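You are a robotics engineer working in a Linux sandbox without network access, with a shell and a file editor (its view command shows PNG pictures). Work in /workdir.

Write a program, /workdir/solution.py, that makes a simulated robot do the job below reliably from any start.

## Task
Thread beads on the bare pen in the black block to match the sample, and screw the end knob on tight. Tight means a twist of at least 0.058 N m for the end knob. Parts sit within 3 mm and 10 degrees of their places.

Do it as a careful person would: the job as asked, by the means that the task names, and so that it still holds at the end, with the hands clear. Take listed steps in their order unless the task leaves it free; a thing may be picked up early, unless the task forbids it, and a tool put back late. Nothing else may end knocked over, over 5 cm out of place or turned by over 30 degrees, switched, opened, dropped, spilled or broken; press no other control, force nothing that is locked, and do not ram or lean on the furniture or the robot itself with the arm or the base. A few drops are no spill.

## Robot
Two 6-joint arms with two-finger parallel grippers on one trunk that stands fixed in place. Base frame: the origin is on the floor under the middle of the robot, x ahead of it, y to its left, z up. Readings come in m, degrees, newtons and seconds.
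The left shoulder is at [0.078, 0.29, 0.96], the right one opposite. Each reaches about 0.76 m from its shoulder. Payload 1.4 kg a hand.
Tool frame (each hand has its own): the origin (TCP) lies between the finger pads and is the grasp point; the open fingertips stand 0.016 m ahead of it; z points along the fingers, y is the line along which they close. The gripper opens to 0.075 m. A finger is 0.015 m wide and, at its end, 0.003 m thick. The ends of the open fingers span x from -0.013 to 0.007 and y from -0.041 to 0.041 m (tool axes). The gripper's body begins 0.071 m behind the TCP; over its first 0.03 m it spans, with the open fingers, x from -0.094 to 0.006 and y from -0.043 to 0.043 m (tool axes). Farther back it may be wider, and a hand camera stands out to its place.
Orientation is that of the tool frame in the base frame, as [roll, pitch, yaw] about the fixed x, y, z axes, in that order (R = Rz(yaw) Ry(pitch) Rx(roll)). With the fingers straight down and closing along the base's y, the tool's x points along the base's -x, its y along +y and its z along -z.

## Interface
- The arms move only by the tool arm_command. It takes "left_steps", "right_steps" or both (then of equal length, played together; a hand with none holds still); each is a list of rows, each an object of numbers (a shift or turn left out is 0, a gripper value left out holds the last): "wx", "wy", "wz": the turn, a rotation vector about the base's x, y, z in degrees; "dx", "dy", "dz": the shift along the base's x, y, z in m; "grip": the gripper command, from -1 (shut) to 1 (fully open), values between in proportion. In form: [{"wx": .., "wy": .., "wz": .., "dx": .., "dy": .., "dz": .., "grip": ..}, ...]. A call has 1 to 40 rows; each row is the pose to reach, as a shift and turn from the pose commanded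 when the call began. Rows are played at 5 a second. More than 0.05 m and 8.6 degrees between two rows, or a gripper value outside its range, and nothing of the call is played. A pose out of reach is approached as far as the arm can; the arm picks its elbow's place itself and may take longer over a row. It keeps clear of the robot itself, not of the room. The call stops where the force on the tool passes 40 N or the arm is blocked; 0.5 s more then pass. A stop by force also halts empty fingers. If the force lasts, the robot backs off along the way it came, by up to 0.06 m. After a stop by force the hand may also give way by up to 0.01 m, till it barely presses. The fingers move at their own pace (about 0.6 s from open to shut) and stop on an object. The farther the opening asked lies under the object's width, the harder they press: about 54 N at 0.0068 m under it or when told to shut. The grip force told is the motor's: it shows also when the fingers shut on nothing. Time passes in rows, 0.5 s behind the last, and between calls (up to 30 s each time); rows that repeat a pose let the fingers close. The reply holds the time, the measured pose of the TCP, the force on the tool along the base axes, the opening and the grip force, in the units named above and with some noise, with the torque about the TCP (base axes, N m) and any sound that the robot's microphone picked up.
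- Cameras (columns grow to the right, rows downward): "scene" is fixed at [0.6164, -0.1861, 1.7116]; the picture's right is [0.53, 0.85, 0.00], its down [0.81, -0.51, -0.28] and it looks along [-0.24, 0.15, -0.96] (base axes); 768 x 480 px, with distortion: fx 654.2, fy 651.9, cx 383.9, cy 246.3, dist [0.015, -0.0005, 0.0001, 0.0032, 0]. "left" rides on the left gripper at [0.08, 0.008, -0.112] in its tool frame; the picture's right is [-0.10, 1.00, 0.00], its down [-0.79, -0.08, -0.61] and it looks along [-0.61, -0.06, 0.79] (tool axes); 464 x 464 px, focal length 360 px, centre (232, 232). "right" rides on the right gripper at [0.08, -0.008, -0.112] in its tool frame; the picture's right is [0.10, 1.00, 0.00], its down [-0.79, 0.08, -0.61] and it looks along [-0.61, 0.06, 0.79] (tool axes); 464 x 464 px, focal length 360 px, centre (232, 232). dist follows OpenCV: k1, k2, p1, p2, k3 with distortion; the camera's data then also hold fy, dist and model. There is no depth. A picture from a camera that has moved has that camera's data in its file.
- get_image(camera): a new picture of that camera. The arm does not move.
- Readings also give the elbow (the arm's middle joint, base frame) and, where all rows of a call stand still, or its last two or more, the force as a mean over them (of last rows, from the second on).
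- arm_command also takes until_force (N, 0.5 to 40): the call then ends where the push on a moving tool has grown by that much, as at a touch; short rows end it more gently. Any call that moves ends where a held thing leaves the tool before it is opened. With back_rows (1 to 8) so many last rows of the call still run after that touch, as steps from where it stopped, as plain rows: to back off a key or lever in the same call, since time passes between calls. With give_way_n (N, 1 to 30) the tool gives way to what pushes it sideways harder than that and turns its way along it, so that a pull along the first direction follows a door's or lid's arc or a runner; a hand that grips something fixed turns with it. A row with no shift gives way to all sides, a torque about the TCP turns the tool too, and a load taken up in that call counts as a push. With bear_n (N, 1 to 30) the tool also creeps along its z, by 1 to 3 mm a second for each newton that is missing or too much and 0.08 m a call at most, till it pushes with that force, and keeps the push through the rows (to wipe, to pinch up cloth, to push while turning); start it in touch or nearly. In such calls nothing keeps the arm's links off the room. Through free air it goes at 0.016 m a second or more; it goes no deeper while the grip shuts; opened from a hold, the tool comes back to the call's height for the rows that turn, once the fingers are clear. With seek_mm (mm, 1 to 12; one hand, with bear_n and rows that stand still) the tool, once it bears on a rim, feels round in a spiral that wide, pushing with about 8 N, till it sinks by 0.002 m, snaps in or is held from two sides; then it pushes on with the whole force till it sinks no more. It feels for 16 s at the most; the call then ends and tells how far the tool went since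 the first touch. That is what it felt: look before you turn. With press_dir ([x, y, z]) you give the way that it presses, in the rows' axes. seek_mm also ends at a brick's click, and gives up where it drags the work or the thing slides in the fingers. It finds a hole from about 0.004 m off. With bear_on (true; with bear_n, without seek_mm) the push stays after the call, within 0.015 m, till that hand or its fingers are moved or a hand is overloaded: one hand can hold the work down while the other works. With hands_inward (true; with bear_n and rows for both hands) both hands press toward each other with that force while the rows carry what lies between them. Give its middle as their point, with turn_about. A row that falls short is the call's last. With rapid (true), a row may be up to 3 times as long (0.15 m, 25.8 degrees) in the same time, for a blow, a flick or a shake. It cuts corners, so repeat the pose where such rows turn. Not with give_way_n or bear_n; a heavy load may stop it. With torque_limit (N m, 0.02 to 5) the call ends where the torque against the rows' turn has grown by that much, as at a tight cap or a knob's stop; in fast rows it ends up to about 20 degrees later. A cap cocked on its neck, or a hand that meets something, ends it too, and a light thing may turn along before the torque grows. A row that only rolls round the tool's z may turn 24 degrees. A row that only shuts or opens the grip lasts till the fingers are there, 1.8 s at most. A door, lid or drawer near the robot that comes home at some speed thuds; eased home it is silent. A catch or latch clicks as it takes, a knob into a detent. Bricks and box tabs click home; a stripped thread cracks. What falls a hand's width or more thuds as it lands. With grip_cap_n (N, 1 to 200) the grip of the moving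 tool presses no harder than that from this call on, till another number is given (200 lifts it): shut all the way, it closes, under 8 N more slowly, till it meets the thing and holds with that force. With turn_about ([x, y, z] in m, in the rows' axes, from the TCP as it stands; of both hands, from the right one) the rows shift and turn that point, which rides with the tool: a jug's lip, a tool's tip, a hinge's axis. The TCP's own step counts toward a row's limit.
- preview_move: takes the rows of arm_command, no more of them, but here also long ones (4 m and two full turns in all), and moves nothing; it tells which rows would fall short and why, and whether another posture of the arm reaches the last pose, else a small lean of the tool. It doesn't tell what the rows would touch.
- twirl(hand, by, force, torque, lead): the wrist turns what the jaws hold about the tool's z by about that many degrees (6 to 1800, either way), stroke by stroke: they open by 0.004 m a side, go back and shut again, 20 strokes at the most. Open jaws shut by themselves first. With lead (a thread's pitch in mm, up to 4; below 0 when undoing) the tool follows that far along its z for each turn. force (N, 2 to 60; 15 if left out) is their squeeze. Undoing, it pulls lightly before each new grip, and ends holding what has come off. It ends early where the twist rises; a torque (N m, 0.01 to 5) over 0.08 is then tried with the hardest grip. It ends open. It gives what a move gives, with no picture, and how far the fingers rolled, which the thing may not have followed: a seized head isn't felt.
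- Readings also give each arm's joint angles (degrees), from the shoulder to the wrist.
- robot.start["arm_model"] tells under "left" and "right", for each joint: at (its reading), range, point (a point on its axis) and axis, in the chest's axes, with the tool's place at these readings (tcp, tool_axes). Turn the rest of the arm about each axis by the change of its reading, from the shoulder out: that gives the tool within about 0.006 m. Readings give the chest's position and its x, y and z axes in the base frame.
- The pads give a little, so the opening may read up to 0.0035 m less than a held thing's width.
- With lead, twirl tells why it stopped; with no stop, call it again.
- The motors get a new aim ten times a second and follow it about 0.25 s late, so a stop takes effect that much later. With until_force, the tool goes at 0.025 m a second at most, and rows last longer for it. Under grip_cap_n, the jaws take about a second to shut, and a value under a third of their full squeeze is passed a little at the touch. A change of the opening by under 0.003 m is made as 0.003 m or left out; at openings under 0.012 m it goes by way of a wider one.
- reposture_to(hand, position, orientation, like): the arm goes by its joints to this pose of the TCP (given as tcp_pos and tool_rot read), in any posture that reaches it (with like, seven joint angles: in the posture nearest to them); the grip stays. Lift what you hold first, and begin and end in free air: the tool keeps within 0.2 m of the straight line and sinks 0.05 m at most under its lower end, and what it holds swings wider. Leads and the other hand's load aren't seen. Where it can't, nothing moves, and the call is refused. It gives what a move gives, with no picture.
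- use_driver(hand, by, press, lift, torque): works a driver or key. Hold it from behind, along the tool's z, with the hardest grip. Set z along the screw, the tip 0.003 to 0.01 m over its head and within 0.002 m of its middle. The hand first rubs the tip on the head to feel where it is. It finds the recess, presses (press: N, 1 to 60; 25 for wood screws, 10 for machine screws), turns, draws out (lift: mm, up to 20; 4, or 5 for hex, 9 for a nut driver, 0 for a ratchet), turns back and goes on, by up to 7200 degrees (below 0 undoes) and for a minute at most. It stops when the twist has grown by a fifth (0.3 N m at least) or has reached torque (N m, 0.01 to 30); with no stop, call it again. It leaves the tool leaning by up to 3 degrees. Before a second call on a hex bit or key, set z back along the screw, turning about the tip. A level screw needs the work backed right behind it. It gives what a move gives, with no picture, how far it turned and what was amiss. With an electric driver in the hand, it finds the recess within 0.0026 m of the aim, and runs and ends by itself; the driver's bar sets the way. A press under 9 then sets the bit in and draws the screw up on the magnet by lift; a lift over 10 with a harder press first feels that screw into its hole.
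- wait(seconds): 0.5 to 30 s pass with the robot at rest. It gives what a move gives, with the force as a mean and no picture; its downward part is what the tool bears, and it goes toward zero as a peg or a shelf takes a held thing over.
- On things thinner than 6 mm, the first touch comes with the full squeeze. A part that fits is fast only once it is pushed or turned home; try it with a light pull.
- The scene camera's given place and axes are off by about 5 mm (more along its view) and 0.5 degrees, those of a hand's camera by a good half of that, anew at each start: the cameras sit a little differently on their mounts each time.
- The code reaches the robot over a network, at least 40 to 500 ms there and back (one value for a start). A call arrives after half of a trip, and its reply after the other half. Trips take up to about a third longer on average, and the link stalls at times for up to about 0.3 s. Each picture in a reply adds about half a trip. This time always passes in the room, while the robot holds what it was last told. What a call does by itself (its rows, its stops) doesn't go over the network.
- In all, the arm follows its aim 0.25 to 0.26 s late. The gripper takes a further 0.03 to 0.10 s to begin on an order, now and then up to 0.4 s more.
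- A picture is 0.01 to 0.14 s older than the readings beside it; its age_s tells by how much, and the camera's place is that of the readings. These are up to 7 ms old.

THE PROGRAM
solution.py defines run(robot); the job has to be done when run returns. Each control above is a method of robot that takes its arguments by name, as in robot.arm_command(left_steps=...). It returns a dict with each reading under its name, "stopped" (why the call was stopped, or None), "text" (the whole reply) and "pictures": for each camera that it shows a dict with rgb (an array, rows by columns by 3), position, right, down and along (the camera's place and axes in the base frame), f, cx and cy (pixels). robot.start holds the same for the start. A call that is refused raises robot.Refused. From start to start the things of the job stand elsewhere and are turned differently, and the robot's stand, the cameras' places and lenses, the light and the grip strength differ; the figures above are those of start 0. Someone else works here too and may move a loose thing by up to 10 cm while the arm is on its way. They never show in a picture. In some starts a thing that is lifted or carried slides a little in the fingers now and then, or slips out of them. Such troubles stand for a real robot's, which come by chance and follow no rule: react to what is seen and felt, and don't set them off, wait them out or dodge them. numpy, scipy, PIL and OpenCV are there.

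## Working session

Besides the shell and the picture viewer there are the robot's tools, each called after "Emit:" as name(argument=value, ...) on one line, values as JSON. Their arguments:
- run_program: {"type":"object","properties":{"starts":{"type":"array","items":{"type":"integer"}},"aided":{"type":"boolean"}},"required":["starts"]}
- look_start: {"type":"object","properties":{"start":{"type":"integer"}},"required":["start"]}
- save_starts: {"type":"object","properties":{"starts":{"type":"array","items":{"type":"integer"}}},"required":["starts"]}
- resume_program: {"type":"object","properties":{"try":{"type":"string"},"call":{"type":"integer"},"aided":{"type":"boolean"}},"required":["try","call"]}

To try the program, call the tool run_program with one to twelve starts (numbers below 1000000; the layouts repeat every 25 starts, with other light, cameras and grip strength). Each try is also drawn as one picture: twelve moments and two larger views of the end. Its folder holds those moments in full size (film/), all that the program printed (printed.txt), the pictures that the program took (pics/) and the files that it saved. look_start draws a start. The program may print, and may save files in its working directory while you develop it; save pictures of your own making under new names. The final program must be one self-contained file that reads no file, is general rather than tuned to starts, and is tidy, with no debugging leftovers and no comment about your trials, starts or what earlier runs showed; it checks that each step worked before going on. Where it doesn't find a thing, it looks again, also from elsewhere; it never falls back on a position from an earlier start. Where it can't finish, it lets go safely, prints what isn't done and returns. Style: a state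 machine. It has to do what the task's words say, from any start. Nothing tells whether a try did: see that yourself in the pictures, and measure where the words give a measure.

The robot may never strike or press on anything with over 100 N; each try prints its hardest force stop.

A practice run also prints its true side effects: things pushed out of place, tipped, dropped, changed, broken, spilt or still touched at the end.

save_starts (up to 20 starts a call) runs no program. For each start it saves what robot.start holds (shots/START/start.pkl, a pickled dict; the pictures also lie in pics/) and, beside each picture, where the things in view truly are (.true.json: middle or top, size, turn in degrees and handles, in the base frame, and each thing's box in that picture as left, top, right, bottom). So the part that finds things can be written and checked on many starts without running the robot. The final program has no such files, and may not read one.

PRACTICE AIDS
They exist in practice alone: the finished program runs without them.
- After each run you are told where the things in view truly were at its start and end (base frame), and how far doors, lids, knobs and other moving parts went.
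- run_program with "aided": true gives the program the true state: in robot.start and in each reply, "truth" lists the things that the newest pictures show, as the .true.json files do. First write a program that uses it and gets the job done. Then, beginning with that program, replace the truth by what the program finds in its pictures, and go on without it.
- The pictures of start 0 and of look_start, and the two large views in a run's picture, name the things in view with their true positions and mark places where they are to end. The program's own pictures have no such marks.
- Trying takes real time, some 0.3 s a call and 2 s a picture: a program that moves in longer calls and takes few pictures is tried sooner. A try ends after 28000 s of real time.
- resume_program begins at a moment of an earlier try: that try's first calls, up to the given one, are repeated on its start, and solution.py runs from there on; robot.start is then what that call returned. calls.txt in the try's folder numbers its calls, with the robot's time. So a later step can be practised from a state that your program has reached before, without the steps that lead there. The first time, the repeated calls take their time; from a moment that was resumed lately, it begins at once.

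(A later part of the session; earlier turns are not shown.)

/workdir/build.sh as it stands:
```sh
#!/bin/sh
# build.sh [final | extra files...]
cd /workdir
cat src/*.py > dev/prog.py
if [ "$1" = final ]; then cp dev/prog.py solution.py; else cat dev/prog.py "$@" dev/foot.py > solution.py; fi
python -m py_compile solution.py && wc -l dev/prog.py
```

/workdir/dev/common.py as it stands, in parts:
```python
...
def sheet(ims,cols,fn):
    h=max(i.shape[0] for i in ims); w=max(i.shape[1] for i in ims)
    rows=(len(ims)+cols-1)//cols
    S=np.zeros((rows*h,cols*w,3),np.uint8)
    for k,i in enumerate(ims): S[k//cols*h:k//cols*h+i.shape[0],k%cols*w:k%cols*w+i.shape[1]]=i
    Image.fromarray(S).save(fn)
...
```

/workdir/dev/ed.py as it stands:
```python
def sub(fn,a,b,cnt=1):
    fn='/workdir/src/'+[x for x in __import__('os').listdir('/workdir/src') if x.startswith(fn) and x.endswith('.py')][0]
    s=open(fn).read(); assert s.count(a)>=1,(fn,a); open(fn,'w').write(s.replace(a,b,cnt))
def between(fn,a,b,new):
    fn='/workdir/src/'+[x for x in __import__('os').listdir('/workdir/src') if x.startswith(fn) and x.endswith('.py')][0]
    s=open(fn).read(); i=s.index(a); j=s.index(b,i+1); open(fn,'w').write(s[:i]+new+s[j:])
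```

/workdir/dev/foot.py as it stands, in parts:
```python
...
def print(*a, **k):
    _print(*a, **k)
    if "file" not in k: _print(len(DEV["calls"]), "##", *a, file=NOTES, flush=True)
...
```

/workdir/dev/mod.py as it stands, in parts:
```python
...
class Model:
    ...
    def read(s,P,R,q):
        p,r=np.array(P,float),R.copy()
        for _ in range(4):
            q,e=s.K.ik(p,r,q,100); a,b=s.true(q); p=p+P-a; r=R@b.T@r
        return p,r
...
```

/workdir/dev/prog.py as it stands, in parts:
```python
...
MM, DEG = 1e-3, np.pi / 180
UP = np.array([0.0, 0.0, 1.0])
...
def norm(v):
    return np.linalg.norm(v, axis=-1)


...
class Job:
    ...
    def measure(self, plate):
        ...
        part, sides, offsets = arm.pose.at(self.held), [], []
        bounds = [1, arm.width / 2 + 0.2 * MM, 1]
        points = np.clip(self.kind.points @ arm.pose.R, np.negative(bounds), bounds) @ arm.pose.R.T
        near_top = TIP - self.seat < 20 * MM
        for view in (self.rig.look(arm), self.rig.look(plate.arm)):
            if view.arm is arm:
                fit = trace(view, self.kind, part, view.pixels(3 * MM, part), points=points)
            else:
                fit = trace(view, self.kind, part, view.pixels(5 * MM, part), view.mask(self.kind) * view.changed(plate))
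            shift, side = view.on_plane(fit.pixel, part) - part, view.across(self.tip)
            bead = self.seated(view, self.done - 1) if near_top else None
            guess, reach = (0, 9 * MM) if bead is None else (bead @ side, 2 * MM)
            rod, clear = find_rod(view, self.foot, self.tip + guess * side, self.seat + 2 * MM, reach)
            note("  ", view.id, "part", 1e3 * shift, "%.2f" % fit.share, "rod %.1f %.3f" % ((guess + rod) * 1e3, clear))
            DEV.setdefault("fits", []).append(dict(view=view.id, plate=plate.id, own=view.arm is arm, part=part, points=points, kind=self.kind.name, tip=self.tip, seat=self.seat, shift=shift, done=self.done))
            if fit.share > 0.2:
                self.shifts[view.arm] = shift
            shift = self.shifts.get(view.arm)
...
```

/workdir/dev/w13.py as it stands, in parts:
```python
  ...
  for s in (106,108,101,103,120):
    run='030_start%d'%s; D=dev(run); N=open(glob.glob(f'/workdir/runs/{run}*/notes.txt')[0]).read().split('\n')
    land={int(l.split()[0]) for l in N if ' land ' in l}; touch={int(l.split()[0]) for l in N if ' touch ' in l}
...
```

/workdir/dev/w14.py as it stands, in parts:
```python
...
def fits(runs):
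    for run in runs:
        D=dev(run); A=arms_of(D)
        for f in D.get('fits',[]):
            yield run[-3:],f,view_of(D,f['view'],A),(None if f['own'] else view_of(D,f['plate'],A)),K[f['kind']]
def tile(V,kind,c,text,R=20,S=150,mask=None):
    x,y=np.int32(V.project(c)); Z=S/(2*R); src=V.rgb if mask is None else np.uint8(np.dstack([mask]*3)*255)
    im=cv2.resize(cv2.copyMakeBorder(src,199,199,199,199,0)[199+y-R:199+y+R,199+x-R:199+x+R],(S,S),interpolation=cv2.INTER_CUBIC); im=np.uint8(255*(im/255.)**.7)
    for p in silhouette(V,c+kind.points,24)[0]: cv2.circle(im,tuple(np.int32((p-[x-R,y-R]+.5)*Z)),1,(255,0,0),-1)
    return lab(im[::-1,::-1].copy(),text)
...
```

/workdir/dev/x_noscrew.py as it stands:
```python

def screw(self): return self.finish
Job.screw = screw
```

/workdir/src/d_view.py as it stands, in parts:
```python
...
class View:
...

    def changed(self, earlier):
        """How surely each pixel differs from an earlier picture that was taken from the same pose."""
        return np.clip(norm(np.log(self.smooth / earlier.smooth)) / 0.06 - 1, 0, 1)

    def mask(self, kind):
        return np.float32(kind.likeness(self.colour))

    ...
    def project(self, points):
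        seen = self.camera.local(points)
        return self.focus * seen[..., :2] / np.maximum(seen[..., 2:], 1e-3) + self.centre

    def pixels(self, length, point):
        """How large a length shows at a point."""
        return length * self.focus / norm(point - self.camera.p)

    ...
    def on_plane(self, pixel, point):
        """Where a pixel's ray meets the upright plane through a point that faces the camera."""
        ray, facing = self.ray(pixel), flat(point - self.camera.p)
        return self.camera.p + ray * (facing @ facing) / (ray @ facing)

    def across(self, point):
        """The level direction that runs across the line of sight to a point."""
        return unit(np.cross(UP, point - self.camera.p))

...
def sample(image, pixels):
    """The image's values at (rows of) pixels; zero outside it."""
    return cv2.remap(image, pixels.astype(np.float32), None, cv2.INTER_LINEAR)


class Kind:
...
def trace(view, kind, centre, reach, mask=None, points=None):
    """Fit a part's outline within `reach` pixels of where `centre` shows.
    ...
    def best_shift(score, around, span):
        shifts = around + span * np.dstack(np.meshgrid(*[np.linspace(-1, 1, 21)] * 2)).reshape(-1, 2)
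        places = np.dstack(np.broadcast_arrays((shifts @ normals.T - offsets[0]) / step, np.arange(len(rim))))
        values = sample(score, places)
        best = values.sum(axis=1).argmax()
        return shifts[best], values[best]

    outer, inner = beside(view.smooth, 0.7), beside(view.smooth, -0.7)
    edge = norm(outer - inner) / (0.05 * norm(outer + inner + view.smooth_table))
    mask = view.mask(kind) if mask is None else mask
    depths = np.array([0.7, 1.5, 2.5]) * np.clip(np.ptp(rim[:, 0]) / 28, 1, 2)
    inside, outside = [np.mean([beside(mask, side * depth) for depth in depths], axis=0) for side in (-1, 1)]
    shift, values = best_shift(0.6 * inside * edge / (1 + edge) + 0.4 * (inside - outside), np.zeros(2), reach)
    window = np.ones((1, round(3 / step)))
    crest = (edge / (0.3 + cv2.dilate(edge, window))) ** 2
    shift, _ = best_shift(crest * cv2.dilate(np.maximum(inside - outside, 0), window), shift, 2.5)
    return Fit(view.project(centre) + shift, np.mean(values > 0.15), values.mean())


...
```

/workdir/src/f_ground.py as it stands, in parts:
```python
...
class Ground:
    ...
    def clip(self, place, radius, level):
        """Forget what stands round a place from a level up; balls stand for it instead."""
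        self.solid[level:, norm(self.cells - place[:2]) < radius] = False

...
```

View /workdir/dev/a.png

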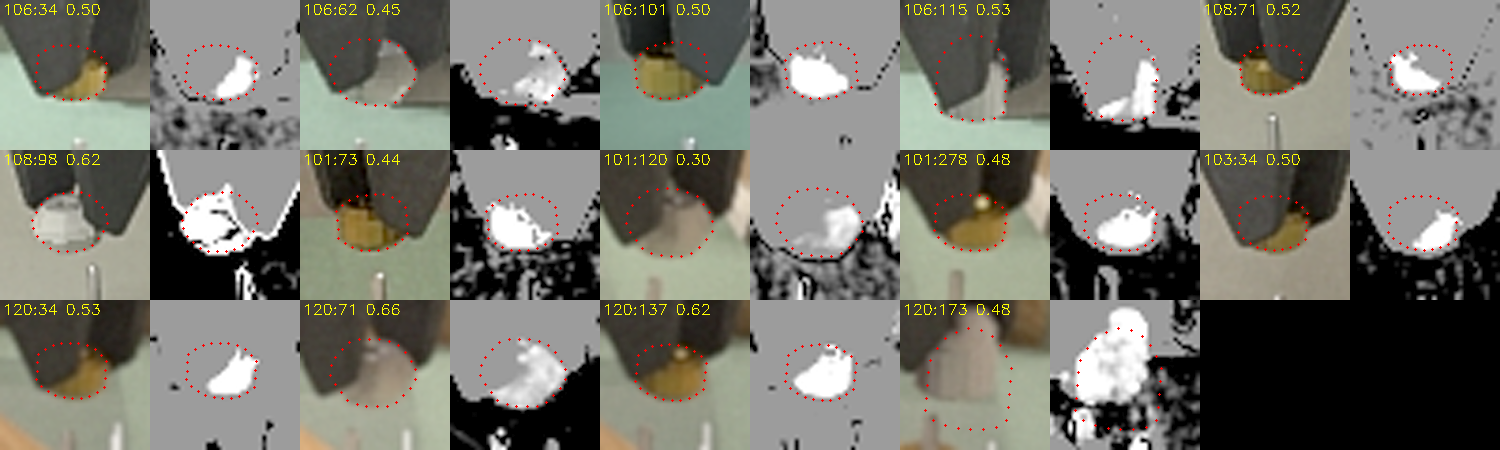

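```bash
cd /workdir/dev; cat > w15.py <<'EOF'
import sys,glob,re
import numpy as np
for run in sys.argv[1:]:
  for fn in sorted(glob.glob(f'/workdir/runs/{run}*/notes.txt')):
    print(fn.split('/')[-2]); cur=None
    for l in open(fn):
        v=lambda k=0: np.array([float(x) for x in re.findall(r'\[(.*?)\]',l)[k].split()])
        w=l.split()
        if ' chose ' in l: ch='%s s%.0f t%.0f'%(w[-3][0],float(w[-2]),float(w[-1]))
        if ' sight ' in l: kind=w[3]
        if ' thread ' in l: cur=dict(P=[],M=[],L=0,R=[],th='%.0f/%.0f'%(float(w[2]),float(w[3])))
        if cur is None: continue
        if ' land ' in l: cur['L']+=1
        if ' part ' in l and '##' not in l: cur['P'].append(v()); cur['R'].append((float(w[-4]),float(w[-1])))
        if ' miss ' in l: cur['M'].append('%.1f'%float(w[2]))
        if ' sunk ' in l or '## align' in l:
            P=np.array(cur['P']); f=lambda a:'%4.1f,%4.1f,%4.1f'%tuple(a); R=np.array(cur['R'])
            print(' %-6s %-11s %s own %s obs %s sd %.1f sh %.2f rod %.2f L%d miss %s'%(kind,ch,cur['th'],f(np.median(P[::2],0)),f(np.median(P[1::2],0)),np.linalg.norm(P[1::2].std(0)),R[1::2,0].min(),R[:-2,1].min() if len(R)>2 else -1,cur['L'],' '.join(cur['M'])), 'sunk '+f(v(1)) if ' sunk ' in l else 'FAIL') if len(P)>1 else print(l.strip()); cur=None
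EOF
python w15.py 030
```

```text
030_start101
 gold   r s0 t35    20/132 own  0.2,-0.2,-0.2 obs  1.8, 0.2,-1.3 sd 0.1 sh 0.38 rod 0.08 L5 miss 0.9 0.3 sunk -0.1, 0.3,-12.3
 purple l s0 t40    -20/-137 own  0.3, 0.1, 0.3 obs  1.5,-0.3,-0.3 sd 0.2 sh 0.47 rod 0.10 L7 miss 2.3 0.1 sunk  0.1, 0.2,-8.7
 white  l s0 t40    -20/-137 own  0.3, 0.1, 0.1 obs  1.4,-0.3, 0.3 sd 0.1 sh 0.27 rod 0.10 L5 miss 1.6 0.2 sunk -0.0,-0.5,-7.3
 pink   r s30 t35   20/132 own  0.4,-0.3, 1.8 obs -1.6,-0.2,-5.1 sd 5.8 sh 0.17 rod 0.08 L15 miss 9.8 17.1 4.1 2.4 0.7 4.3 FAIL
 pink   r s30 t35   30/142 own  0.6,-0.3, 1.3 obs  6.1, 0.6,-6.8 sd 0.2 sh 0.30 rod 0.10 L2 miss 9.0 0.1 sunk  0.1,-0.5,-10.0
 teal   l s0 t40    -20/-137 own  0.3, 0.1, 0.1 obs  1.5,-0.3, 0.1 sd 0.4 sh 0.47 rod 0.11 L7 miss 3.0 0.5 sunk  0.1, 0.2,-9.5
 gold   l s-30 t40  -20/-137 own  0.4, 0.2, 0.1 obs  1.3,-0.3,-0.2 sd 0.2 sh 0.45 rod 0.12 L5 miss 2.6 0.2 sunk -0.1, 0.2,-10.0
030_start103
 gold   l s0 t35    -40/-134 own -0.5,-0.3, 0.7 obs -2.8, 0.9, 2.3 sd 0.3 sh 0.47 rod 0.08 L5 miss 3.9 0.3 sunk -0.6, 0.8,-13.5
 purple l s0 t45    -40/-134 own -0.7,-0.3, 0.5 obs -3.5, 1.1, 2.8 sd 0.1 sh 0.47 rod 0.10 L1 miss 0.5 sunk  0.3,-0.5,-11.5
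030_start106
 gold   l s0 t35    -30/-133 own  0.2, 0.1, 0.1 obs -2.1, 0.6, 1.3 sd 0.4 sh 0.42 rod 0.07 L9 miss 3.7 0.9 0.7 0.2 sunk -0.3, 0.5,-11.4
 purple l s0 t35    -30/-133 own  0.0, 0.0, 0.3 obs -2.9, 0.8, 2.2 sd 0.2 sh 0.47 rod 0.08 L2 miss 0.9 0.4 sunk -0.3,-0.1,-12.7
 white  l s0 t35    -30/-133 own  0.1, 0.0, 0.4 obs -1.6, 0.5, 1.0 sd 0.4 sh 0.39 rod 0.07 L5 miss 1.0 0.8 0.5 sunk -0.4, 0.7,-11.8
 pink   l s0 t35    -30/-133 own  0.1, 0.1, 1.0 obs -0.7, 0.2, 1.0 sd 0.4 sh 0.59 rod 0.07 L5 miss 3.4 0.5 sunk  0.0,-0.1,-10.2
 teal   l s0 t35    -30/-133 own -0.1, 0.0,-0.3 obs -2.2, 0.6, 0.9 sd 0.5 sh 0.47 rod 0.07 L4 miss 1.3 0.6 0.3 sunk  0.0, 0.4,-11.8
 gold   r s60 t40   20/133 own -0.1, 0.0, 0.3 obs  1.2, 0.3, 0.7 sd 0.3 sh 0.48 rod 0.09 L10 miss 3.1 0.8 0.5 sunk  0.7, 1.1,-8.8
 knob   l s0 t35    -30/-133 own  0.0, 0.0, 0.3 obs -2.9, 0.8, 1.7 sd 0.4 sh 0.48 rod 0.09 L7 miss 1.2 0.9 1.1 0.1 sunk -1.3, 1.1,-4.3
030_start108
 gold   r s-30 t35  70/134 own  0.4,-0.1, 0.8 obs  1.4, 0.8, 0.5 sd 0.4 sh 0.42 rod 0.06 L13 miss 1.2 0.7 1.0 0.3 sunk -0.0,-0.7,-11.4
 purple r s10 t35   70/134 own  0.4,-0.1, 0.2 obs -0.1, 0.0, 1.7 sd 0.1 sh 0.61 rod 0.10 L5 miss 2.0 0.3 sunk -0.0,-0.2,-11.6
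 white  r s-80 t35  70/134 own  0.4,-0.1, 0.8 obs  2.7, 1.4,-0.7 sd 0.2 sh 0.58 rod 0.10 L3 miss 3.9 0.2 sunk  0.6, 1.7,-9.5
 pink   r s0 t35    70/134 own  0.4,-0.1,-0.2 obs  0.1, 0.1, 1.5 sd 0.3 sh 0.59 rod 0.08 L6 miss 3.8 0.2 sunk  0.5,-0.1,-11.5
030_start120
 gold   l s0 t35    -20/-137 own -0.7,-0.5, 0.3 obs -0.4, 0.0, 1.1 sd 0.2 sh 0.48 rod 0.06 L2 miss 2.8 0.4 sunk -0.8, 0.9,-10.7
 purple l s-10 t35  -20/-137 own -1.2,-0.9,-0.1 obs -0.4, 0.0, 1.2 sd 0.3 sh 0.58 rod 0.09 L2 miss 2.0 0.5 sunk -0.0, 0.4,-11.5
 white  l s0 t35    -20/-137 own -0.9,-0.7, 0.3 obs  0.7, 0.0, 0.9 sd 0.2 sh 0.38 rod 0.09 L6 miss 2.5 0.2 sunk -0.2, 0.5,-10.9
 pink   l s0 t35    -20/-137 own -0.8,-0.6, 0.9 obs  0.3, 0.0, 1.6 sd 0.3 sh 0.55 rod 0.08 L3 miss 2.6 0.1 sunk -0.0, 0.8,-10.3
 teal   l s0 t35    -20/-137 own -0.7,-0.5, 0.5 obs -0.2, 0.0, 1.8 sd 0.2 sh 0.52 rod 0.08 L2 miss 2.6 0.3 sunk -0.1, 0.9,-11.0
 gold   l s-40 t35  -20/-137 own -0.9,-0.7, 0.3 obs  0.8, 0.0,-0.2 sd 0.1 sh 0.50 rod 0.05 L2 miss 3.7 0.6 sunk -0.1, 0.1,-9.7
 knob   l s-70 t50  -20/-137 own -0.9,-0.7, 0.8 obs  2.0,-0.1, 0.3 sd 0.3 sh 0.56 rod 0.09 L4 miss 6.5 0.3 sunk  1.2,-0.7,-3.8
```

```bash
cd /workdir/dev; cat > w16.py <<'EOF'
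from w14 import *
def changed2(V,P,c):
    d=np.log(V.smooth/P.smooth); x,y=np.int32(V.project(c)); w=d[max(0,y-40):y+10,max(0,x-25):x+25].reshape(-1,3)
    return np.clip(norm(cv2.GaussianBlur(d-np.median(w,0),(0,0),.5))/.06-1,0,1)
G={}
for run,f,V,P,kind in fits(['030_start%d'%s for s in(106,108,101,103,120)]):
    if P is None: continue
    c=f['part']; ch=changed2(V,P,c); m=V.mask(kind); light=np.clip(.5+3*(V.colour[...,2]+.9),0,1)
    out=[f['shift']]
    for mask in (m,m*V.changed(P),m*ch,np.maximum(m,.5*light)*ch):
        fit=trace(V,kind,c,V.pixels(5*MM,c),np.float32(mask)); out.append(V.on_plane(fit.pixel,c)-c)
    G.setdefault((run,f['plate'],kind.name),[]).append([[o@V.across(c),o[2]] for o in out])
tot=[]
for k,g in G.items():
    g=np.array(g)*1e3; ref=np.median(g[:,0],0); e=abs(g-ref).max(0)
    if k[:2]==('101',166) or e[0,0]>3: continue
    tot.append(e)
    if e.max()>1.3: print(k,len(g),e[:,0],e[:,1])
print(np.mean(tot,0).T)
EOF
python w16.py
```

```text
('106', 32, 'gold') 5 [0.54 0.72 0.72 0.72 7.06] [0.44 0.51 0.51 0.51 6.71]
('106', 113, 'knob') 5 [0.41 0.31 0.4  0.31 0.59] [0.45 0.3  0.3  0.3  2.37]
('108', 96, 'white') 3 [0.05 3.4  3.18 0.22 0.22] [0.19 3.34 2.89 1.13 1.13]
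('101', 179, 'pink') 3 [0.33 0.48 0.48 0.48 1.01] [0.15 0.15 0.15 0.15 3.09]
('101', 276, 'gold') 3 [0.5  0.7  0.7  0.7  3.43] [0.03 0.19 0.19 0.19 5.08]
('103', 32, 'gold') 3 [0.26 0.3  0.3  0.3  9.09] [0.49 0.46 0.46 0.46 4.99]
('120', 69, 'white') 3 [0.21 0.57 0.37 0.37 4.5 ] [0.17 0.39 0.4  0.31 5.11]
('120', 135, 'gold') 3 [0.1  0.11 0.11 0.11 2.03] [0.1  0.24 0.24 0.24 5.75]
('120', 171, 'knob') 3 [0.16 2.24 2.24 3.16 2.68] [0.52 5.22 5.22 4.3  5.27]
[[0.32 0.57 0.55 0.47 1.42]
 [0.27 0.67 0.65 0.55 1.74]]
```

```bash
cd /workdir/dev; python - <<'EOF'
from ed import *
sub('d','''    shift, values = best_shift(0.6 * inside * edge / (1 + edge) + 0.4 * (inside - outside), np.zeros(2), reach)
''','''    outside = np.maximum(outside, 0)
    score = 0.6 * np.maximum(inside, 0) * edge / (1 + edge) + 0.4 * (inside - outside)
    shift, values = best_shift(score, np.zeros(2), reach)
''')
EOF
cd ..; ./build.sh; cd dev; sed -i 's/for mask in (m,.*/for mask in (m*ch,m*ch-.5*(1-ch),m*ch-(1-ch),m*ch-2*(1-ch)):/' w16.py; python w16.py; python - <<'EOF'
from w14 import *
exec(open('w16.py').read().split('G={}')[0])
ims=[]
for run,f,V,P,kind in fits(['030_start120','030_start108']):
    if P is not None and (run,kind.name) in(('120','knob'),('108','white')):
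        c=f['part']; ch=changed2(V,P,c); m=np.float32(V.mask(kind)*ch-(1-ch))
        fit=trace(V,kind,c,V.pixels(5*MM,c),m); q=V.on_plane(fit.pixel,c)
        ims+=[tile(V,kind,c+f['shift'],'online',R=24,S=200),tile(V,kind,q,'new',R=24,S=200,mask=(m+1)/2)]
sheet(ims,6,'a.png')
EOF
```

```text
1475 dev/prog.py
('101', 179, 'pink') 3 [0.33 0.48 0.48 0.5  0.48] [ 0.15  0.15  0.15 10.5  10.48]
('120', 171, 'knob') 3 [0.16 3.16 0.31 0.31 0.31] [0.52 4.3  0.48 0.48 0.48]
[[0.32 0.47 0.36 0.37 0.37]
 [0.27 0.55 0.4  0.8  0.8 ]]
```

View /workdir/dev/a.png

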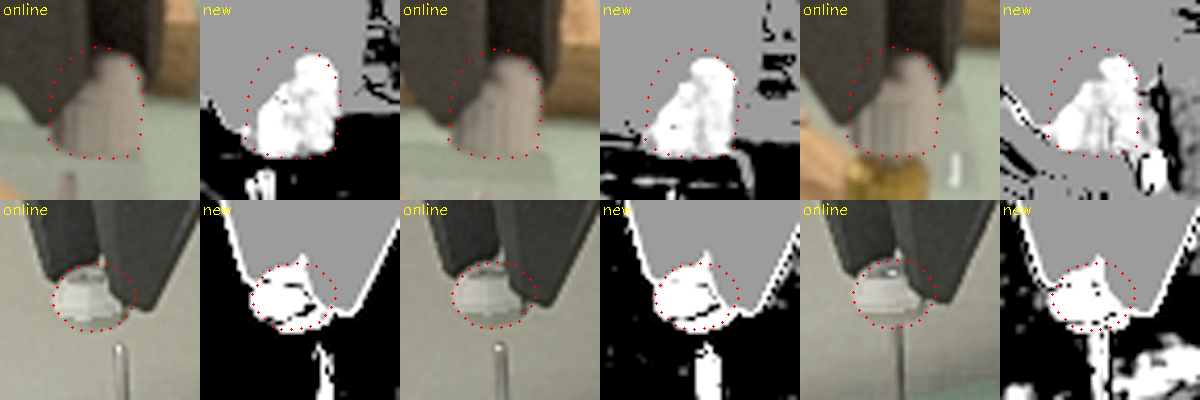

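```bash
cd /workdir/dev; python - <<'EOF'
from w14 import *
last=None
for run,f,V,P,kind in fits(['030_start120','030_start108']):
    if P is not None and kind.name in('knob','white','gold'):
        g=lambda X: cv2.cvtColor(X.rgb,cv2.COLOR_RGB2GRAY)[:150,60:400].astype(np.float32)
        s,_=cv2.phaseCorrelate(g(P),g(V),cv2.createHanningWindow((340,150),cv2.CV_32F))
        print(run,f['plate'],V.id,'read px',V.project(f['tip'])-P.project(f['tip']),'image px',np.array(s),'q',(V.q-P.q)/DEG)
EOF
```

```text
120 32 34 read px [-0.74  0.43] image px [-0.8   0.42] q [ 0.02  0.04  0.02  0.03 -0.04 -0.03]
120 32 36 read px [-1.01  0.67] image px [-1.64  0.54] q [ 0.08  0.13 -0.06  0.15  0.01 -0.06]
120 32 38 read px [-1.33  1.14] image px [-1.66  1.04] q [ 0.09  0.18 -0.09  0.22 -0.04 -0.11]
120 69 71 read px [-0.54  0.43] image px [-0.66  0.3 ] q [ 0.02  0.07 -0.02  0.04 -0.05 -0.04]
120 69 73 read px [-2.86  2.08] image px [-3.02  1.25] q [ 0.15  0.11  0.19 -0.02 -0.03 -0.04]
120 69 75 read px [-3.05  2.5 ] image px [-3.04  1.38] q [ 0.15  0.19  0.1   0.09 -0.08 -0.1 ]
120 135 137 read px [-0.62  0.55] image px [-0.69  0.22] q [ 0.02  0.04 -0.    0.05 -0.04 -0.03]
120 135 139 read px [-1.01  0.87] image px [-1.47  0.47] q [ 0.03  0.1  -0.01  0.1  -0.1  -0.08]
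120 135 141 read px [-1.49  1.32] image px [-1.58  0.8 ] q [ 0.04  0.08  0.1   0.01 -0.09 -0.07]
120 171 173 read px [-0.77  0.63] image px [-0.73  0.43] q [ 0.01 -0.04  0.16 -0.12  0.    0.01]
120 171 175 read px [-1.68  1.54] image px [-2.5   1.26] q [ 0.09  0.16  0.02  0.03 -0.01 -0.05]
120 171 177 read px [-2.13  1.95] image px [-2.73  1.38] q [ 0.11  0.15  0.08 -0.03  0.   -0.03]
108 69 71 read px [0.42 0.87] image px [0.38 0.72] q [ 0.02 -0.05  0.17 -0.12  0.01  0.02]
108 69 73 read px [1.62 3.75] image px [2.11 3.52] q [ 0.08 -0.03  0.42 -0.2   0.07  0.05]
108 69 75 read px [1.67 4.03] image px [2.08 4.12] q [ 0.1   0.05  0.33 -0.09  0.09  0.05]
108 69 77 read px [2.7  5.89] image px [3.26 5.96] q [ 0.18  0.08  0.58 -0.27  0.09  0.03]
108 69 79 read px [2.78 6.05] image px [3.3  5.94] q [ 0.18  0.08  0.61 -0.3   0.09  0.03]
108 96 98 read px [0.5  0.66] image px [0.49 0.5 ] q [ 0.04  0.07 -0.07  0.1   0.04  0.03]
108 96 100 read px [1.01 2.04] image px [1.36 2.  ] q [ 0.09  0.06  0.15 -0.02  0.02 -0.02]
108 96 102 read px [1.29 2.48] image px [1.48 2.83] q [ 0.1   0.04  0.24 -0.08  0.02 -0.02]
```

```bash
cd /workdir/dev; python - <<'EOF'
from ed import *
between('d','    def changed(self, earlier):','    def mask(self, kind):','''    def changed(self, earlier, point):
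        """How surely each pixel differs from an earlier picture, matched to this one round a point."""
        pixels = np.dstack(np.indices(self.table.shape)[::-1]) - self.project(point)
        ratio = np.log(self.smooth / np.maximum(sample(earlier.smooth, pixels + earlier.project(point)), 1))
        return np.clip(norm(ratio - np.median(ratio[norm(pixels) < 25], axis=0)) / 0.06 - 1, 0, 1)

''')
sub('g','''                fit = trace(view, self.kind, part, view.pixels(5 * MM, part), view.mask(self.kind) * view.changed(plate))
''','''                mask = (view.mask(self.kind) + 0.5) * view.changed(plate, part - 15 * MM * UP) - 0.5
                fit = trace(view, self.kind, part, view.pixels(5 * MM, part), mask)
''')
EOF
cd ..; ./build.sh dev/x_noscrew.py; cd dev; sed -i 's/ch=changed2(V,P,c)/ch=V.changed(P,c-.015*UP)/; s/for mask in (m.*/for mask in (m*ch-.5*(1-ch),):/' w16.py; python w16.py
```

```text
1478 dev/prog.py
[[0.32 0.37]
 [0.27 0.4 ]]
```

Emit:
run_program(starts=[108,101,103,120,112,123], aided=true)

```text
start 108: the program ran to its end; ended at 1596 s after 588 calls; force stops 0; side effects: none; picture: runs/031_start108/film.png
truly, at the start (base frame, m): gold spacer bead middle [0.33, -0.266, 0.744], turned -60.0 degrees; purple round bead middle [0.361, -0.303, 0.747], turned 173.0 degrees; white faceted bead middle [0.262, -0.255, 0.745], turned -122.0 degrees; pink melon bead middle [0.336, -0.146, 0.748], turned 110.0 degrees; teal round bead middle [0.2, -0.429, 0.747], turned 66.0 degrees; gold spacer bead middle [0.412, -0.032, 0.744], turned -76.0 degrees; end knob middle [0.286, -0.177, 0.748], turned -48.0 degrees; blue faceted bead middle [0.343, -0.371, 0.755], turned -135.0 degrees; bare pen middle [0.439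, -0.284, 0.822], turned -135.0 degrees; pin board middle [0.324, -0.353, 0.747], turned -135.0 degrees; pen block middle [0.439, -0.284, 0.764], turned -135.0 degrees; pin board middle [0.508, -0.169, 0.747], turned -135.0 degrees; yellow round bead middle [0.564, -0.224, 0.757], turned -135.0 degrees
truly, at the end (base frame, m): gold spacer bead middle [0.439, -0.282, 0.824], turned 15.0 degrees; purple round bead middle [0.439, -0.282, 0.835], turned -115.0 degrees; white faceted bead middle [0.439, -0.281, 0.847], turned 18.0 degrees; pink melon bead middle [0.439, -0.281, 0.86], turned 153.0 degrees; teal round bead middle [0.439, -0.28, 0.876], turned 129.0 degrees; gold spacer bead middle [0.386, -0.06, 0.744], turned -60.0 degrees; end knob middle [0.286, -0.177, 0.748], turned -48.0 degrees
sample: gold, purple, white, pink, teal, gold, knob
pick: the gold is no longer where it was
the gold is on the rod
the purple is on the rod
the white is on the rod
the pink is on the rod
the teal is on the rod
align: the gold did not go onto the rod
align: the gold did not go onto the rod
align: the part does not line up with the rod
align: the gold did not go onto the rod
align: the gold did not go onto the rod
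align: the gold did not go onto the rod
align: the gold did not go onto the rod
not done: gold, knob, tightening
calls 588 views 199 real 539 cpu 36

start 101: the program ran to its end; ended at 2430 s after 910 calls; force stops 0; side effects: none; picture: runs/031_start101/film.png
truly, at the start (base frame, m): gold spacer bead middle [0.355, 0.029, 0.744], turned 132.0 degrees; purple round bead middle [0.339, -0.129, 0.747], turned -64.0 degrees; white faceted bead middle [0.38, -0.061, 0.745], turned 146.0 degrees; pink melon bead middle [0.601, -0.033, 0.748], turned -105.0 degrees; teal round bead middle [0.446, 0.017, 0.747], turned -159.0 degrees; gold spacer bead middle [0.409, -0.229, 0.744], turned 81.0 degrees; end knob middle [0.678, -0.039, 0.748], turned -51.0 degrees; pin board middle [0.479, 0.09, 0.747], turned -90.0 degrees; bare pen middle [0.511, -0.04, 0.822], turned -90.0 degrees; yellow round bead middle [0.557, 0.09, 0.757], turned -90.0 degrees; pen block middle [0.511, -0.04, 0.764], turned -90.0 degrees; sliding lid middle [0.466, 0.362, 0.749], turned 0.0 degrees; sample stand middle [0.632, 0.181, 0.823], turned -101.0 degrees; pin board middle [0.479, -0.17, 0.747], turned -90.0 degrees
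truly, at the end (base frame, m): gold spacer bead middle [0.508, -0.043, 0.887], turned -102.0 degrees; purple round bead middle [0.509, -0.041, 0.835], turned -46.0 degrees; white faceted bead middle [0.509, -0.042, 0.847], turned 152.0 degrees; pink melon bead middle [0.509, -0.042, 0.86], turned -92.0 degrees; teal round bead middle [0.509, -0.042, 0.876], turned -148.0 degrees; gold spacer bead middle [0.509, -0.041, 0.824], turned 120.0 degrees; end knob middle [0.678, -0.039, 0.748], turned -51.0 degrees
sample: gold, purple, white, pink, teal, gold, knob
pick: the fingers do not hold the gold
the gold is on the rod
the purple is on the rod
align: the white did not go onto the rod
align: the part does not line up with the rod
align: the part does not line up with the rod
align: the white did not go onto the rod
the white is on the rod
the pink is on the rod
the teal is on the rod
pick: the fingers do not hold the gold
pick: the fingers do not hold the gold
the gold is on the rod
pick: the knob is no longer where it was
pick: the knob is no longer where it was
pick: the knob is no longer where it was
pick: the knob is no longer where it was
choose: no knob is in view and within reach
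pick: the knob is no longer where it was
pick: the knob is no longer where it was
choose: no knob is in view and within reach
pick: the knob is no longer where it was
not done: knob, tightening
calls 910 views 306 real 717 cpu 66

start 103: the program ran to its end; ended at 395 s after 165 calls; force stops 0; side effects: bp bead6 is still touched; picture: runs/031_start103/film.png
truly, at the start (base frame, m): gold spacer bead middle [0.586, -0.136, 0.744], turned -146.0 degrees; purple round bead middle [0.538, 0.203, 0.747], turned 83.0 degrees; white faceted bead middle [0.439, -0.036, 0.745], turned 118.0 degrees; pink melon bead middle [0.443, 0.07, 0.748], turned 35.0 degrees; teal round bead middle [0.41, 0.029, 0.747], turned 28.0 degrees; gold spacer bead middle [0.489, -0.034, 0.744], turned 12.0 degrees; end knob middle [0.525, 0.027, 0.748], turned -166.0 degrees; pin board middle [0.416, 0.19, 0.747], turned -45.0 degrees; yellow round bead middle [0.472, 0.245, 0.757], turned -45.0 degrees; bare pen middle [0.531, 0.121, 0.822], turned -45.0 degrees; pen block middle [0.531, 0.121, 0.764], turned -45.0 degrees; sliding lid middle [0.215, 0.373, 0.749], turned 45.0 degrees; sample stand middle [0.475, 0.35, 0.823], turned -49.0 degrees; pin board middle [0.6, 0.006, 0.747], turned -45.0 degrees; blue faceted bead middle [0.619, 0.025, 0.755], turned -45.0 degrees
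truly, at the end (base frame, m): gold spacer bead middle [0.586, -0.136, 0.744], turned -146.0 degrees; purple round bead middle [0.538, 0.203, 0.747], turned 83.0 degrees; white faceted bead middle [0.439, -0.036, 0.745], turned 118.0 degrees; pink melon bead middle [0.443, 0.07, 0.748], turned 35.0 degrees; teal round bead middle [0.41, 0.029, 0.747], turned 28.0 degrees; gold spacer bead middle [0.527, 0.111, 0.961], turned 50.0 degrees; end knob middle [0.525, 0.027, 0.748], turned -166.0 degrees; bare pen middle [0.531, 0.121, 0.822], turned -45.0 degrees; pen block middle [0.531, 0.121, 0.764], turned -45.0 degrees; blue faceted bead middle [0.619, 0.025, 0.755], turned -45.0 degrees; pin board middle [0.6, 0.006, 0.747], turned -45.0 degrees; yellow round bead middle [0.472, 0.245, 0.757], turned -45.0 degrees; pin board middle [0.416, 0.19, 0.747], turned -45.0 degrees; sliding lid middle [0.215, 0.373, 0.749], turned 45.0 degrees; sample stand middle [0.475, 0.35, 0.823], turned -49.0 degrees; case leaflet middle [0.206, 0.701, 0.889], turned -45.0 degrees
sample: gold, purple, white, pink, teal, gold, knob
align: the part does not line up with the rod
align: the left camera does not show the gold over the rod
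align: the left camera does not show the gold over the rod
set_down: there is no free spot on the table
set_down: there is no free spot on the table
set_down: there is no free spot on the table
set_down: there is no free spot on the table
set_down: there is no free spot on the table
set_down: there is no free spot on the table
set_down: there is no free spot on the table
finish: there is no free spot on the table
not done: gold, purple, white, pink, teal, gold, knob, tightening
calls 165 views 51 real 142 cpu 13

start 120: the program ran to its end; ended at 2548 s after 789 calls; force stops 0; side effects: bp pen tipped; picture: runs/031_start120/film.png
truly, at the start (base frame, m): gold spacer bead middle [0.431, -0.081, 0.754], turned -118.0 degrees; purple round bead middle [0.281, 0.049, 0.747], turned 118.0 degrees; white faceted bead middle [0.404, -0.017, 0.745], turned 146.0 degrees; pink melon bead middle [0.285, -0.046, 0.748], turned -10.0 degrees; teal round bead middle [0.327, -0.165, 0.747], turned 99.0 degrees; gold spacer bead middle [0.389, 0.052, 0.744], turned 127.0 degrees; end knob middle [0.534, 0.085, 0.748], turned 165.0 degrees; bare pen middle [0.461, 0.06, 0.822], turned -90.0 degrees; pen block middle [0.461, 0.06, 0.764], turned -90.0 degrees; pin board middle [0.429, 0.19, 0.747], turned -90.0 degrees; pin board middle [0.508, -0.116, 0.747], turned -107.0 degrees; blue faceted bead middle [0.532, -0.124, 0.755], turned -107.0 degrees; sample stand middle [0.431, 0.29, 0.823], turned -59.0 degrees; yellow round bead middle [0.507, 0.19, 0.757], turned -90.0 degrees
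truly, at the end (base frame, m): gold spacer bead middle [0.306, -0.021, 0.751], turned -137.0 degrees; purple round bead middle [0.271, 0.018, 0.749], turned 44.0 degrees; white faceted bead middle [0.279, 0.009, 0.749], turned 51.0 degrees; pink melon bead middle [0.289, -0.001, 0.751], turned 38.0 degrees; teal round bead middle [0.299, -0.013, 0.75], turned 44.0 degrees; gold spacer bead middle [0.264, 0.026, 0.748], turned 169.0 degrees; end knob middle [0.315, -0.031, 0.752], turned -140.0 degrees
sample: gold, purple, white, pink, teal, gold, knob
pick: the gold is no longer where it was
the gold is on the rod
the purple is on the rod
the white is on the rod
the pink is on the rod
the teal is on the rod
choose: no gold is in view and within reach
choose: no gold is in view and within reach
choose: no gold is in view and within reach
the gold is on the rod
align: the knob did not go onto the rod
align: the left arm stopped: it fell short
align: the part does not line up with the rod
align: the right camera does not show the knob over the rod
align: the right camera does not show the knob over the rod
align: the right camera does not show the knob over the rod
choose: no knob is in view and within reach
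choose: no knob is in view and within reach
choose: no knob is in view and within reach
choose: no knob is in view and within reach
choose: no knob is in view and within reach
choose: no knob is in view and within reach
choose: no knob is in view and within reach
not done: knob, tightening
calls 789 views 269 real 921 cpu 67

start 112: the program ran to its end; ended at 1391 s after 502 calls; force stops 0; side effects: none; picture: runs/031_start112/film.png
truly, at the start (base frame, m): gold spacer bead middle [0.221, -0.375, 0.744], turned -118.0 degrees; purple round bead middle [0.299, -0.249, 0.747], turned -26.0 degrees; white faceted bead middle [0.357, -0.409, 0.755], turned -130.0 degrees; pink melon bead middle [0.497, -0.348, 0.748], turned 24.0 degrees; teal round bead middle [0.352, -0.289, 0.747], turned 77.0 degrees; gold spacer bead middle [0.536, -0.061, 0.744], turned -76.0 degrees; end knob middle [0.355, -0.19, 0.748], turned 61.0 degrees; blue faceted bead middle [0.343, -0.371, 0.755], turned -135.0 degrees; pin board middle [0.324, -0.353, 0.747], turned -135.0 degrees; bare pen middle [0.439, -0.284, 0.822], turned -135.0 degrees; pen block middle [0.439, -0.284, 0.764], turned -135.0 degrees; pin board middle [0.508, -0.169, 0.747], turned -135.0 degrees; yellow round bead middle [0.564, -0.224, 0.757], turned -135.0 degrees
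truly, at the end (base frame, m): gold spacer bead middle [0.221, -0.375, 0.744], turned -118.0 degrees; end knob middle [0.355, -0.19, 0.748], turned 61.0 degrees; pin board middle [0.508, -0.169, 0.747], turned -135.0 degrees; sliding lid middle [0.691, 0.032, 0.749], turned -45.0 degrees; pin board middle [0.325, -0.353, 0.747], turned -135.0 degrees; blue faceted bead middle [0.343, -0.371, 0.755], turned -135.0 degrees
sample: gold, purple, white, pink, teal, gold, knob
the gold is on the rod
the purple is on the rod
choose: no white is in view and within reach
align: the right camera does not show the white over the rod
align: the right camera does not show the white over the rod
align: the right camera does not show the white over the rod
the white is on the rod
the pink is on the rod
align: the teal did not go onto the rod
the teal is on the rod
choose: no gold is in view and within reach
choose: no gold is in view and within reach
choose: no gold is in view and within reach
choose: no gold is in view and within reach
choose: no gold is in view and within reach
choose: no gold is in view and within reach
choose: no gold is in view and within reach
finish: the right arm has no free way
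not done: gold, knob, tightening
calls 502 views 178 real 419 cpu 44

start 123: the program ran to its end; ended at 810 s after 289 calls; force stops 0; side effects: none; picture: runs/031_start123/film.png
truly, at the start (base frame, m): gold spacer bead middle [0.467, 0.161, 0.744], turned 157.0 degrees; purple round bead middle [0.548, 0.212, 0.747], turned 56.0 degrees; white faceted bead middle [0.431, -0.087, 0.745], turned -147.0 degrees; pink melon bead middle [0.428, 0.121, 0.748], turned 150.0 degrees; teal round bead middle [0.5, 0.353, 0.747], turned 84.0 degrees; gold spacer bead middle [0.586, 0.043, 0.744], turned -161.0 degrees; end knob middle [0.705, -0.036, 0.748], turned -112.0 degrees; pin board middle [0.529, 0.24, 0.747], turned -90.0 degrees; bare pen middle [0.561, 0.11, 0.822], turned -90.0 degrees; pen block middle [0.561, 0.11, 0.764], turned -90.0 degrees; pin board middle [0.529, -0.02, 0.747], turned -90.0 degrees; yellow round bead middle [0.607, 0.24, 0.757], turned -90.0 degrees; blue faceted bead middle [0.555, -0.02, 0.755], turned -90.0 degrees; sliding lid middle [0.516, 0.512, 0.749], turned 0.0 degrees
truly, at the end (base frame, m): gold spacer bead middle [0.56, 0.111, 0.824], turned 103.0 degrees; purple round bead middle [0.548, 0.212, 0.747], turned 56.0 degrees; white faceted bead middle [0.431, -0.087, 0.745], turned -147.0 degrees; pink melon bead middle [0.428, 0.121, 0.748], turned 150.0 degrees; teal round bead middle [0.5, 0.353, 0.747], turned 84.0 degrees; gold spacer bead middle [0.586, 0.043, 0.744], turned -161.0 degrees; end knob middle [0.705, -0.036, 0.748], turned -112.0 degrees
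sample: gold, purple, white, pink, teal, gold, knob
align: the gold did not go onto the rod
the gold is on the rod
choose: no purple is in view and within reach
choose: no purple is in view and within reach
choose: no purple is in view and within reach
choose: no purple is in view and within reach
choose: no purple is in view and within reach
choose: no purple is in view and within reach
choose: no purple is in view and within reach
not done: purple, white, pink, teal, gold, knob, tightening
calls 289 views 109 real 249 cpu 34
```

```bash
cd /workdir; ls; ls src dev runs | head -150; wc -l src/*
```

```text
__pycache__
build.sh
dev
pics
runs
shots
solution.py
src
start0
dev:
__pycache__
a.png
an1.npy
an1.py
an10.py
an11.py
an2.py
an3.py
an4.py
an5.py
an6.py
an7.py
an8.py
an9.py
b.png
cal.pkl
cal21.pkl
calx.pkl
common.py
e1.py
e2.py
e3.py
e4.py
e5.py
ed.py
foot.py
kin.py
lay.py
lib.py
mod.py
off.py
prog.py
sc0.png
sc1.png
sc2.png
sc3.png
src_028
t.py
v1.py
v2.py
v3.py
v4.py
v5.py
v6.py
v7.py
v8.py
w1.py
w10.py
w11.py
w12.py
w13.py
w14.py
w15.py
w16.py
w2.py
w3.py
w4.py
w5.py
w6.py
w7.py
w8.py
w9.py
x_base.py
x_land.py
x_noscrew.py
x_survey.py

runs:
003_start0
004_start0
006_start0
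007_start10
007_start13
007_start6
008_start13
009_start13
010_start13
011_start13
012_start13
013_start13
014_start13
015_start13
016_start13
017_start13
018_start13
019_start13
020_start3
020_start8
021_start100
021_start101
021_start103
021_start108
021_start110
021_start112
021_start117
021_start119
021_start120
021_start123
022_start106
023_start106
024_start106
025_start106
026_start106
027_start106
028_start102
028_start106
028_start108
029_start102
029_start106
029_start108
030_start101
030_start103
030_start106
030_start108
030_start120
031_start101
031_start103
031_start108
031_start112
031_start120
031_start123

src:
a_head.py
b_arm.py
c_rig.py
d_view.py
e_calibrate.py
f_ground.py
g_job.py
   95 src/a_head.py
  185 src/b_arm.py
  166 src/c_rig.py
  316 src/d_view.py
   74 src/e_calibrate.py
   67 src/f_ground.py
  575 src/g_job.py
 1478 total
```

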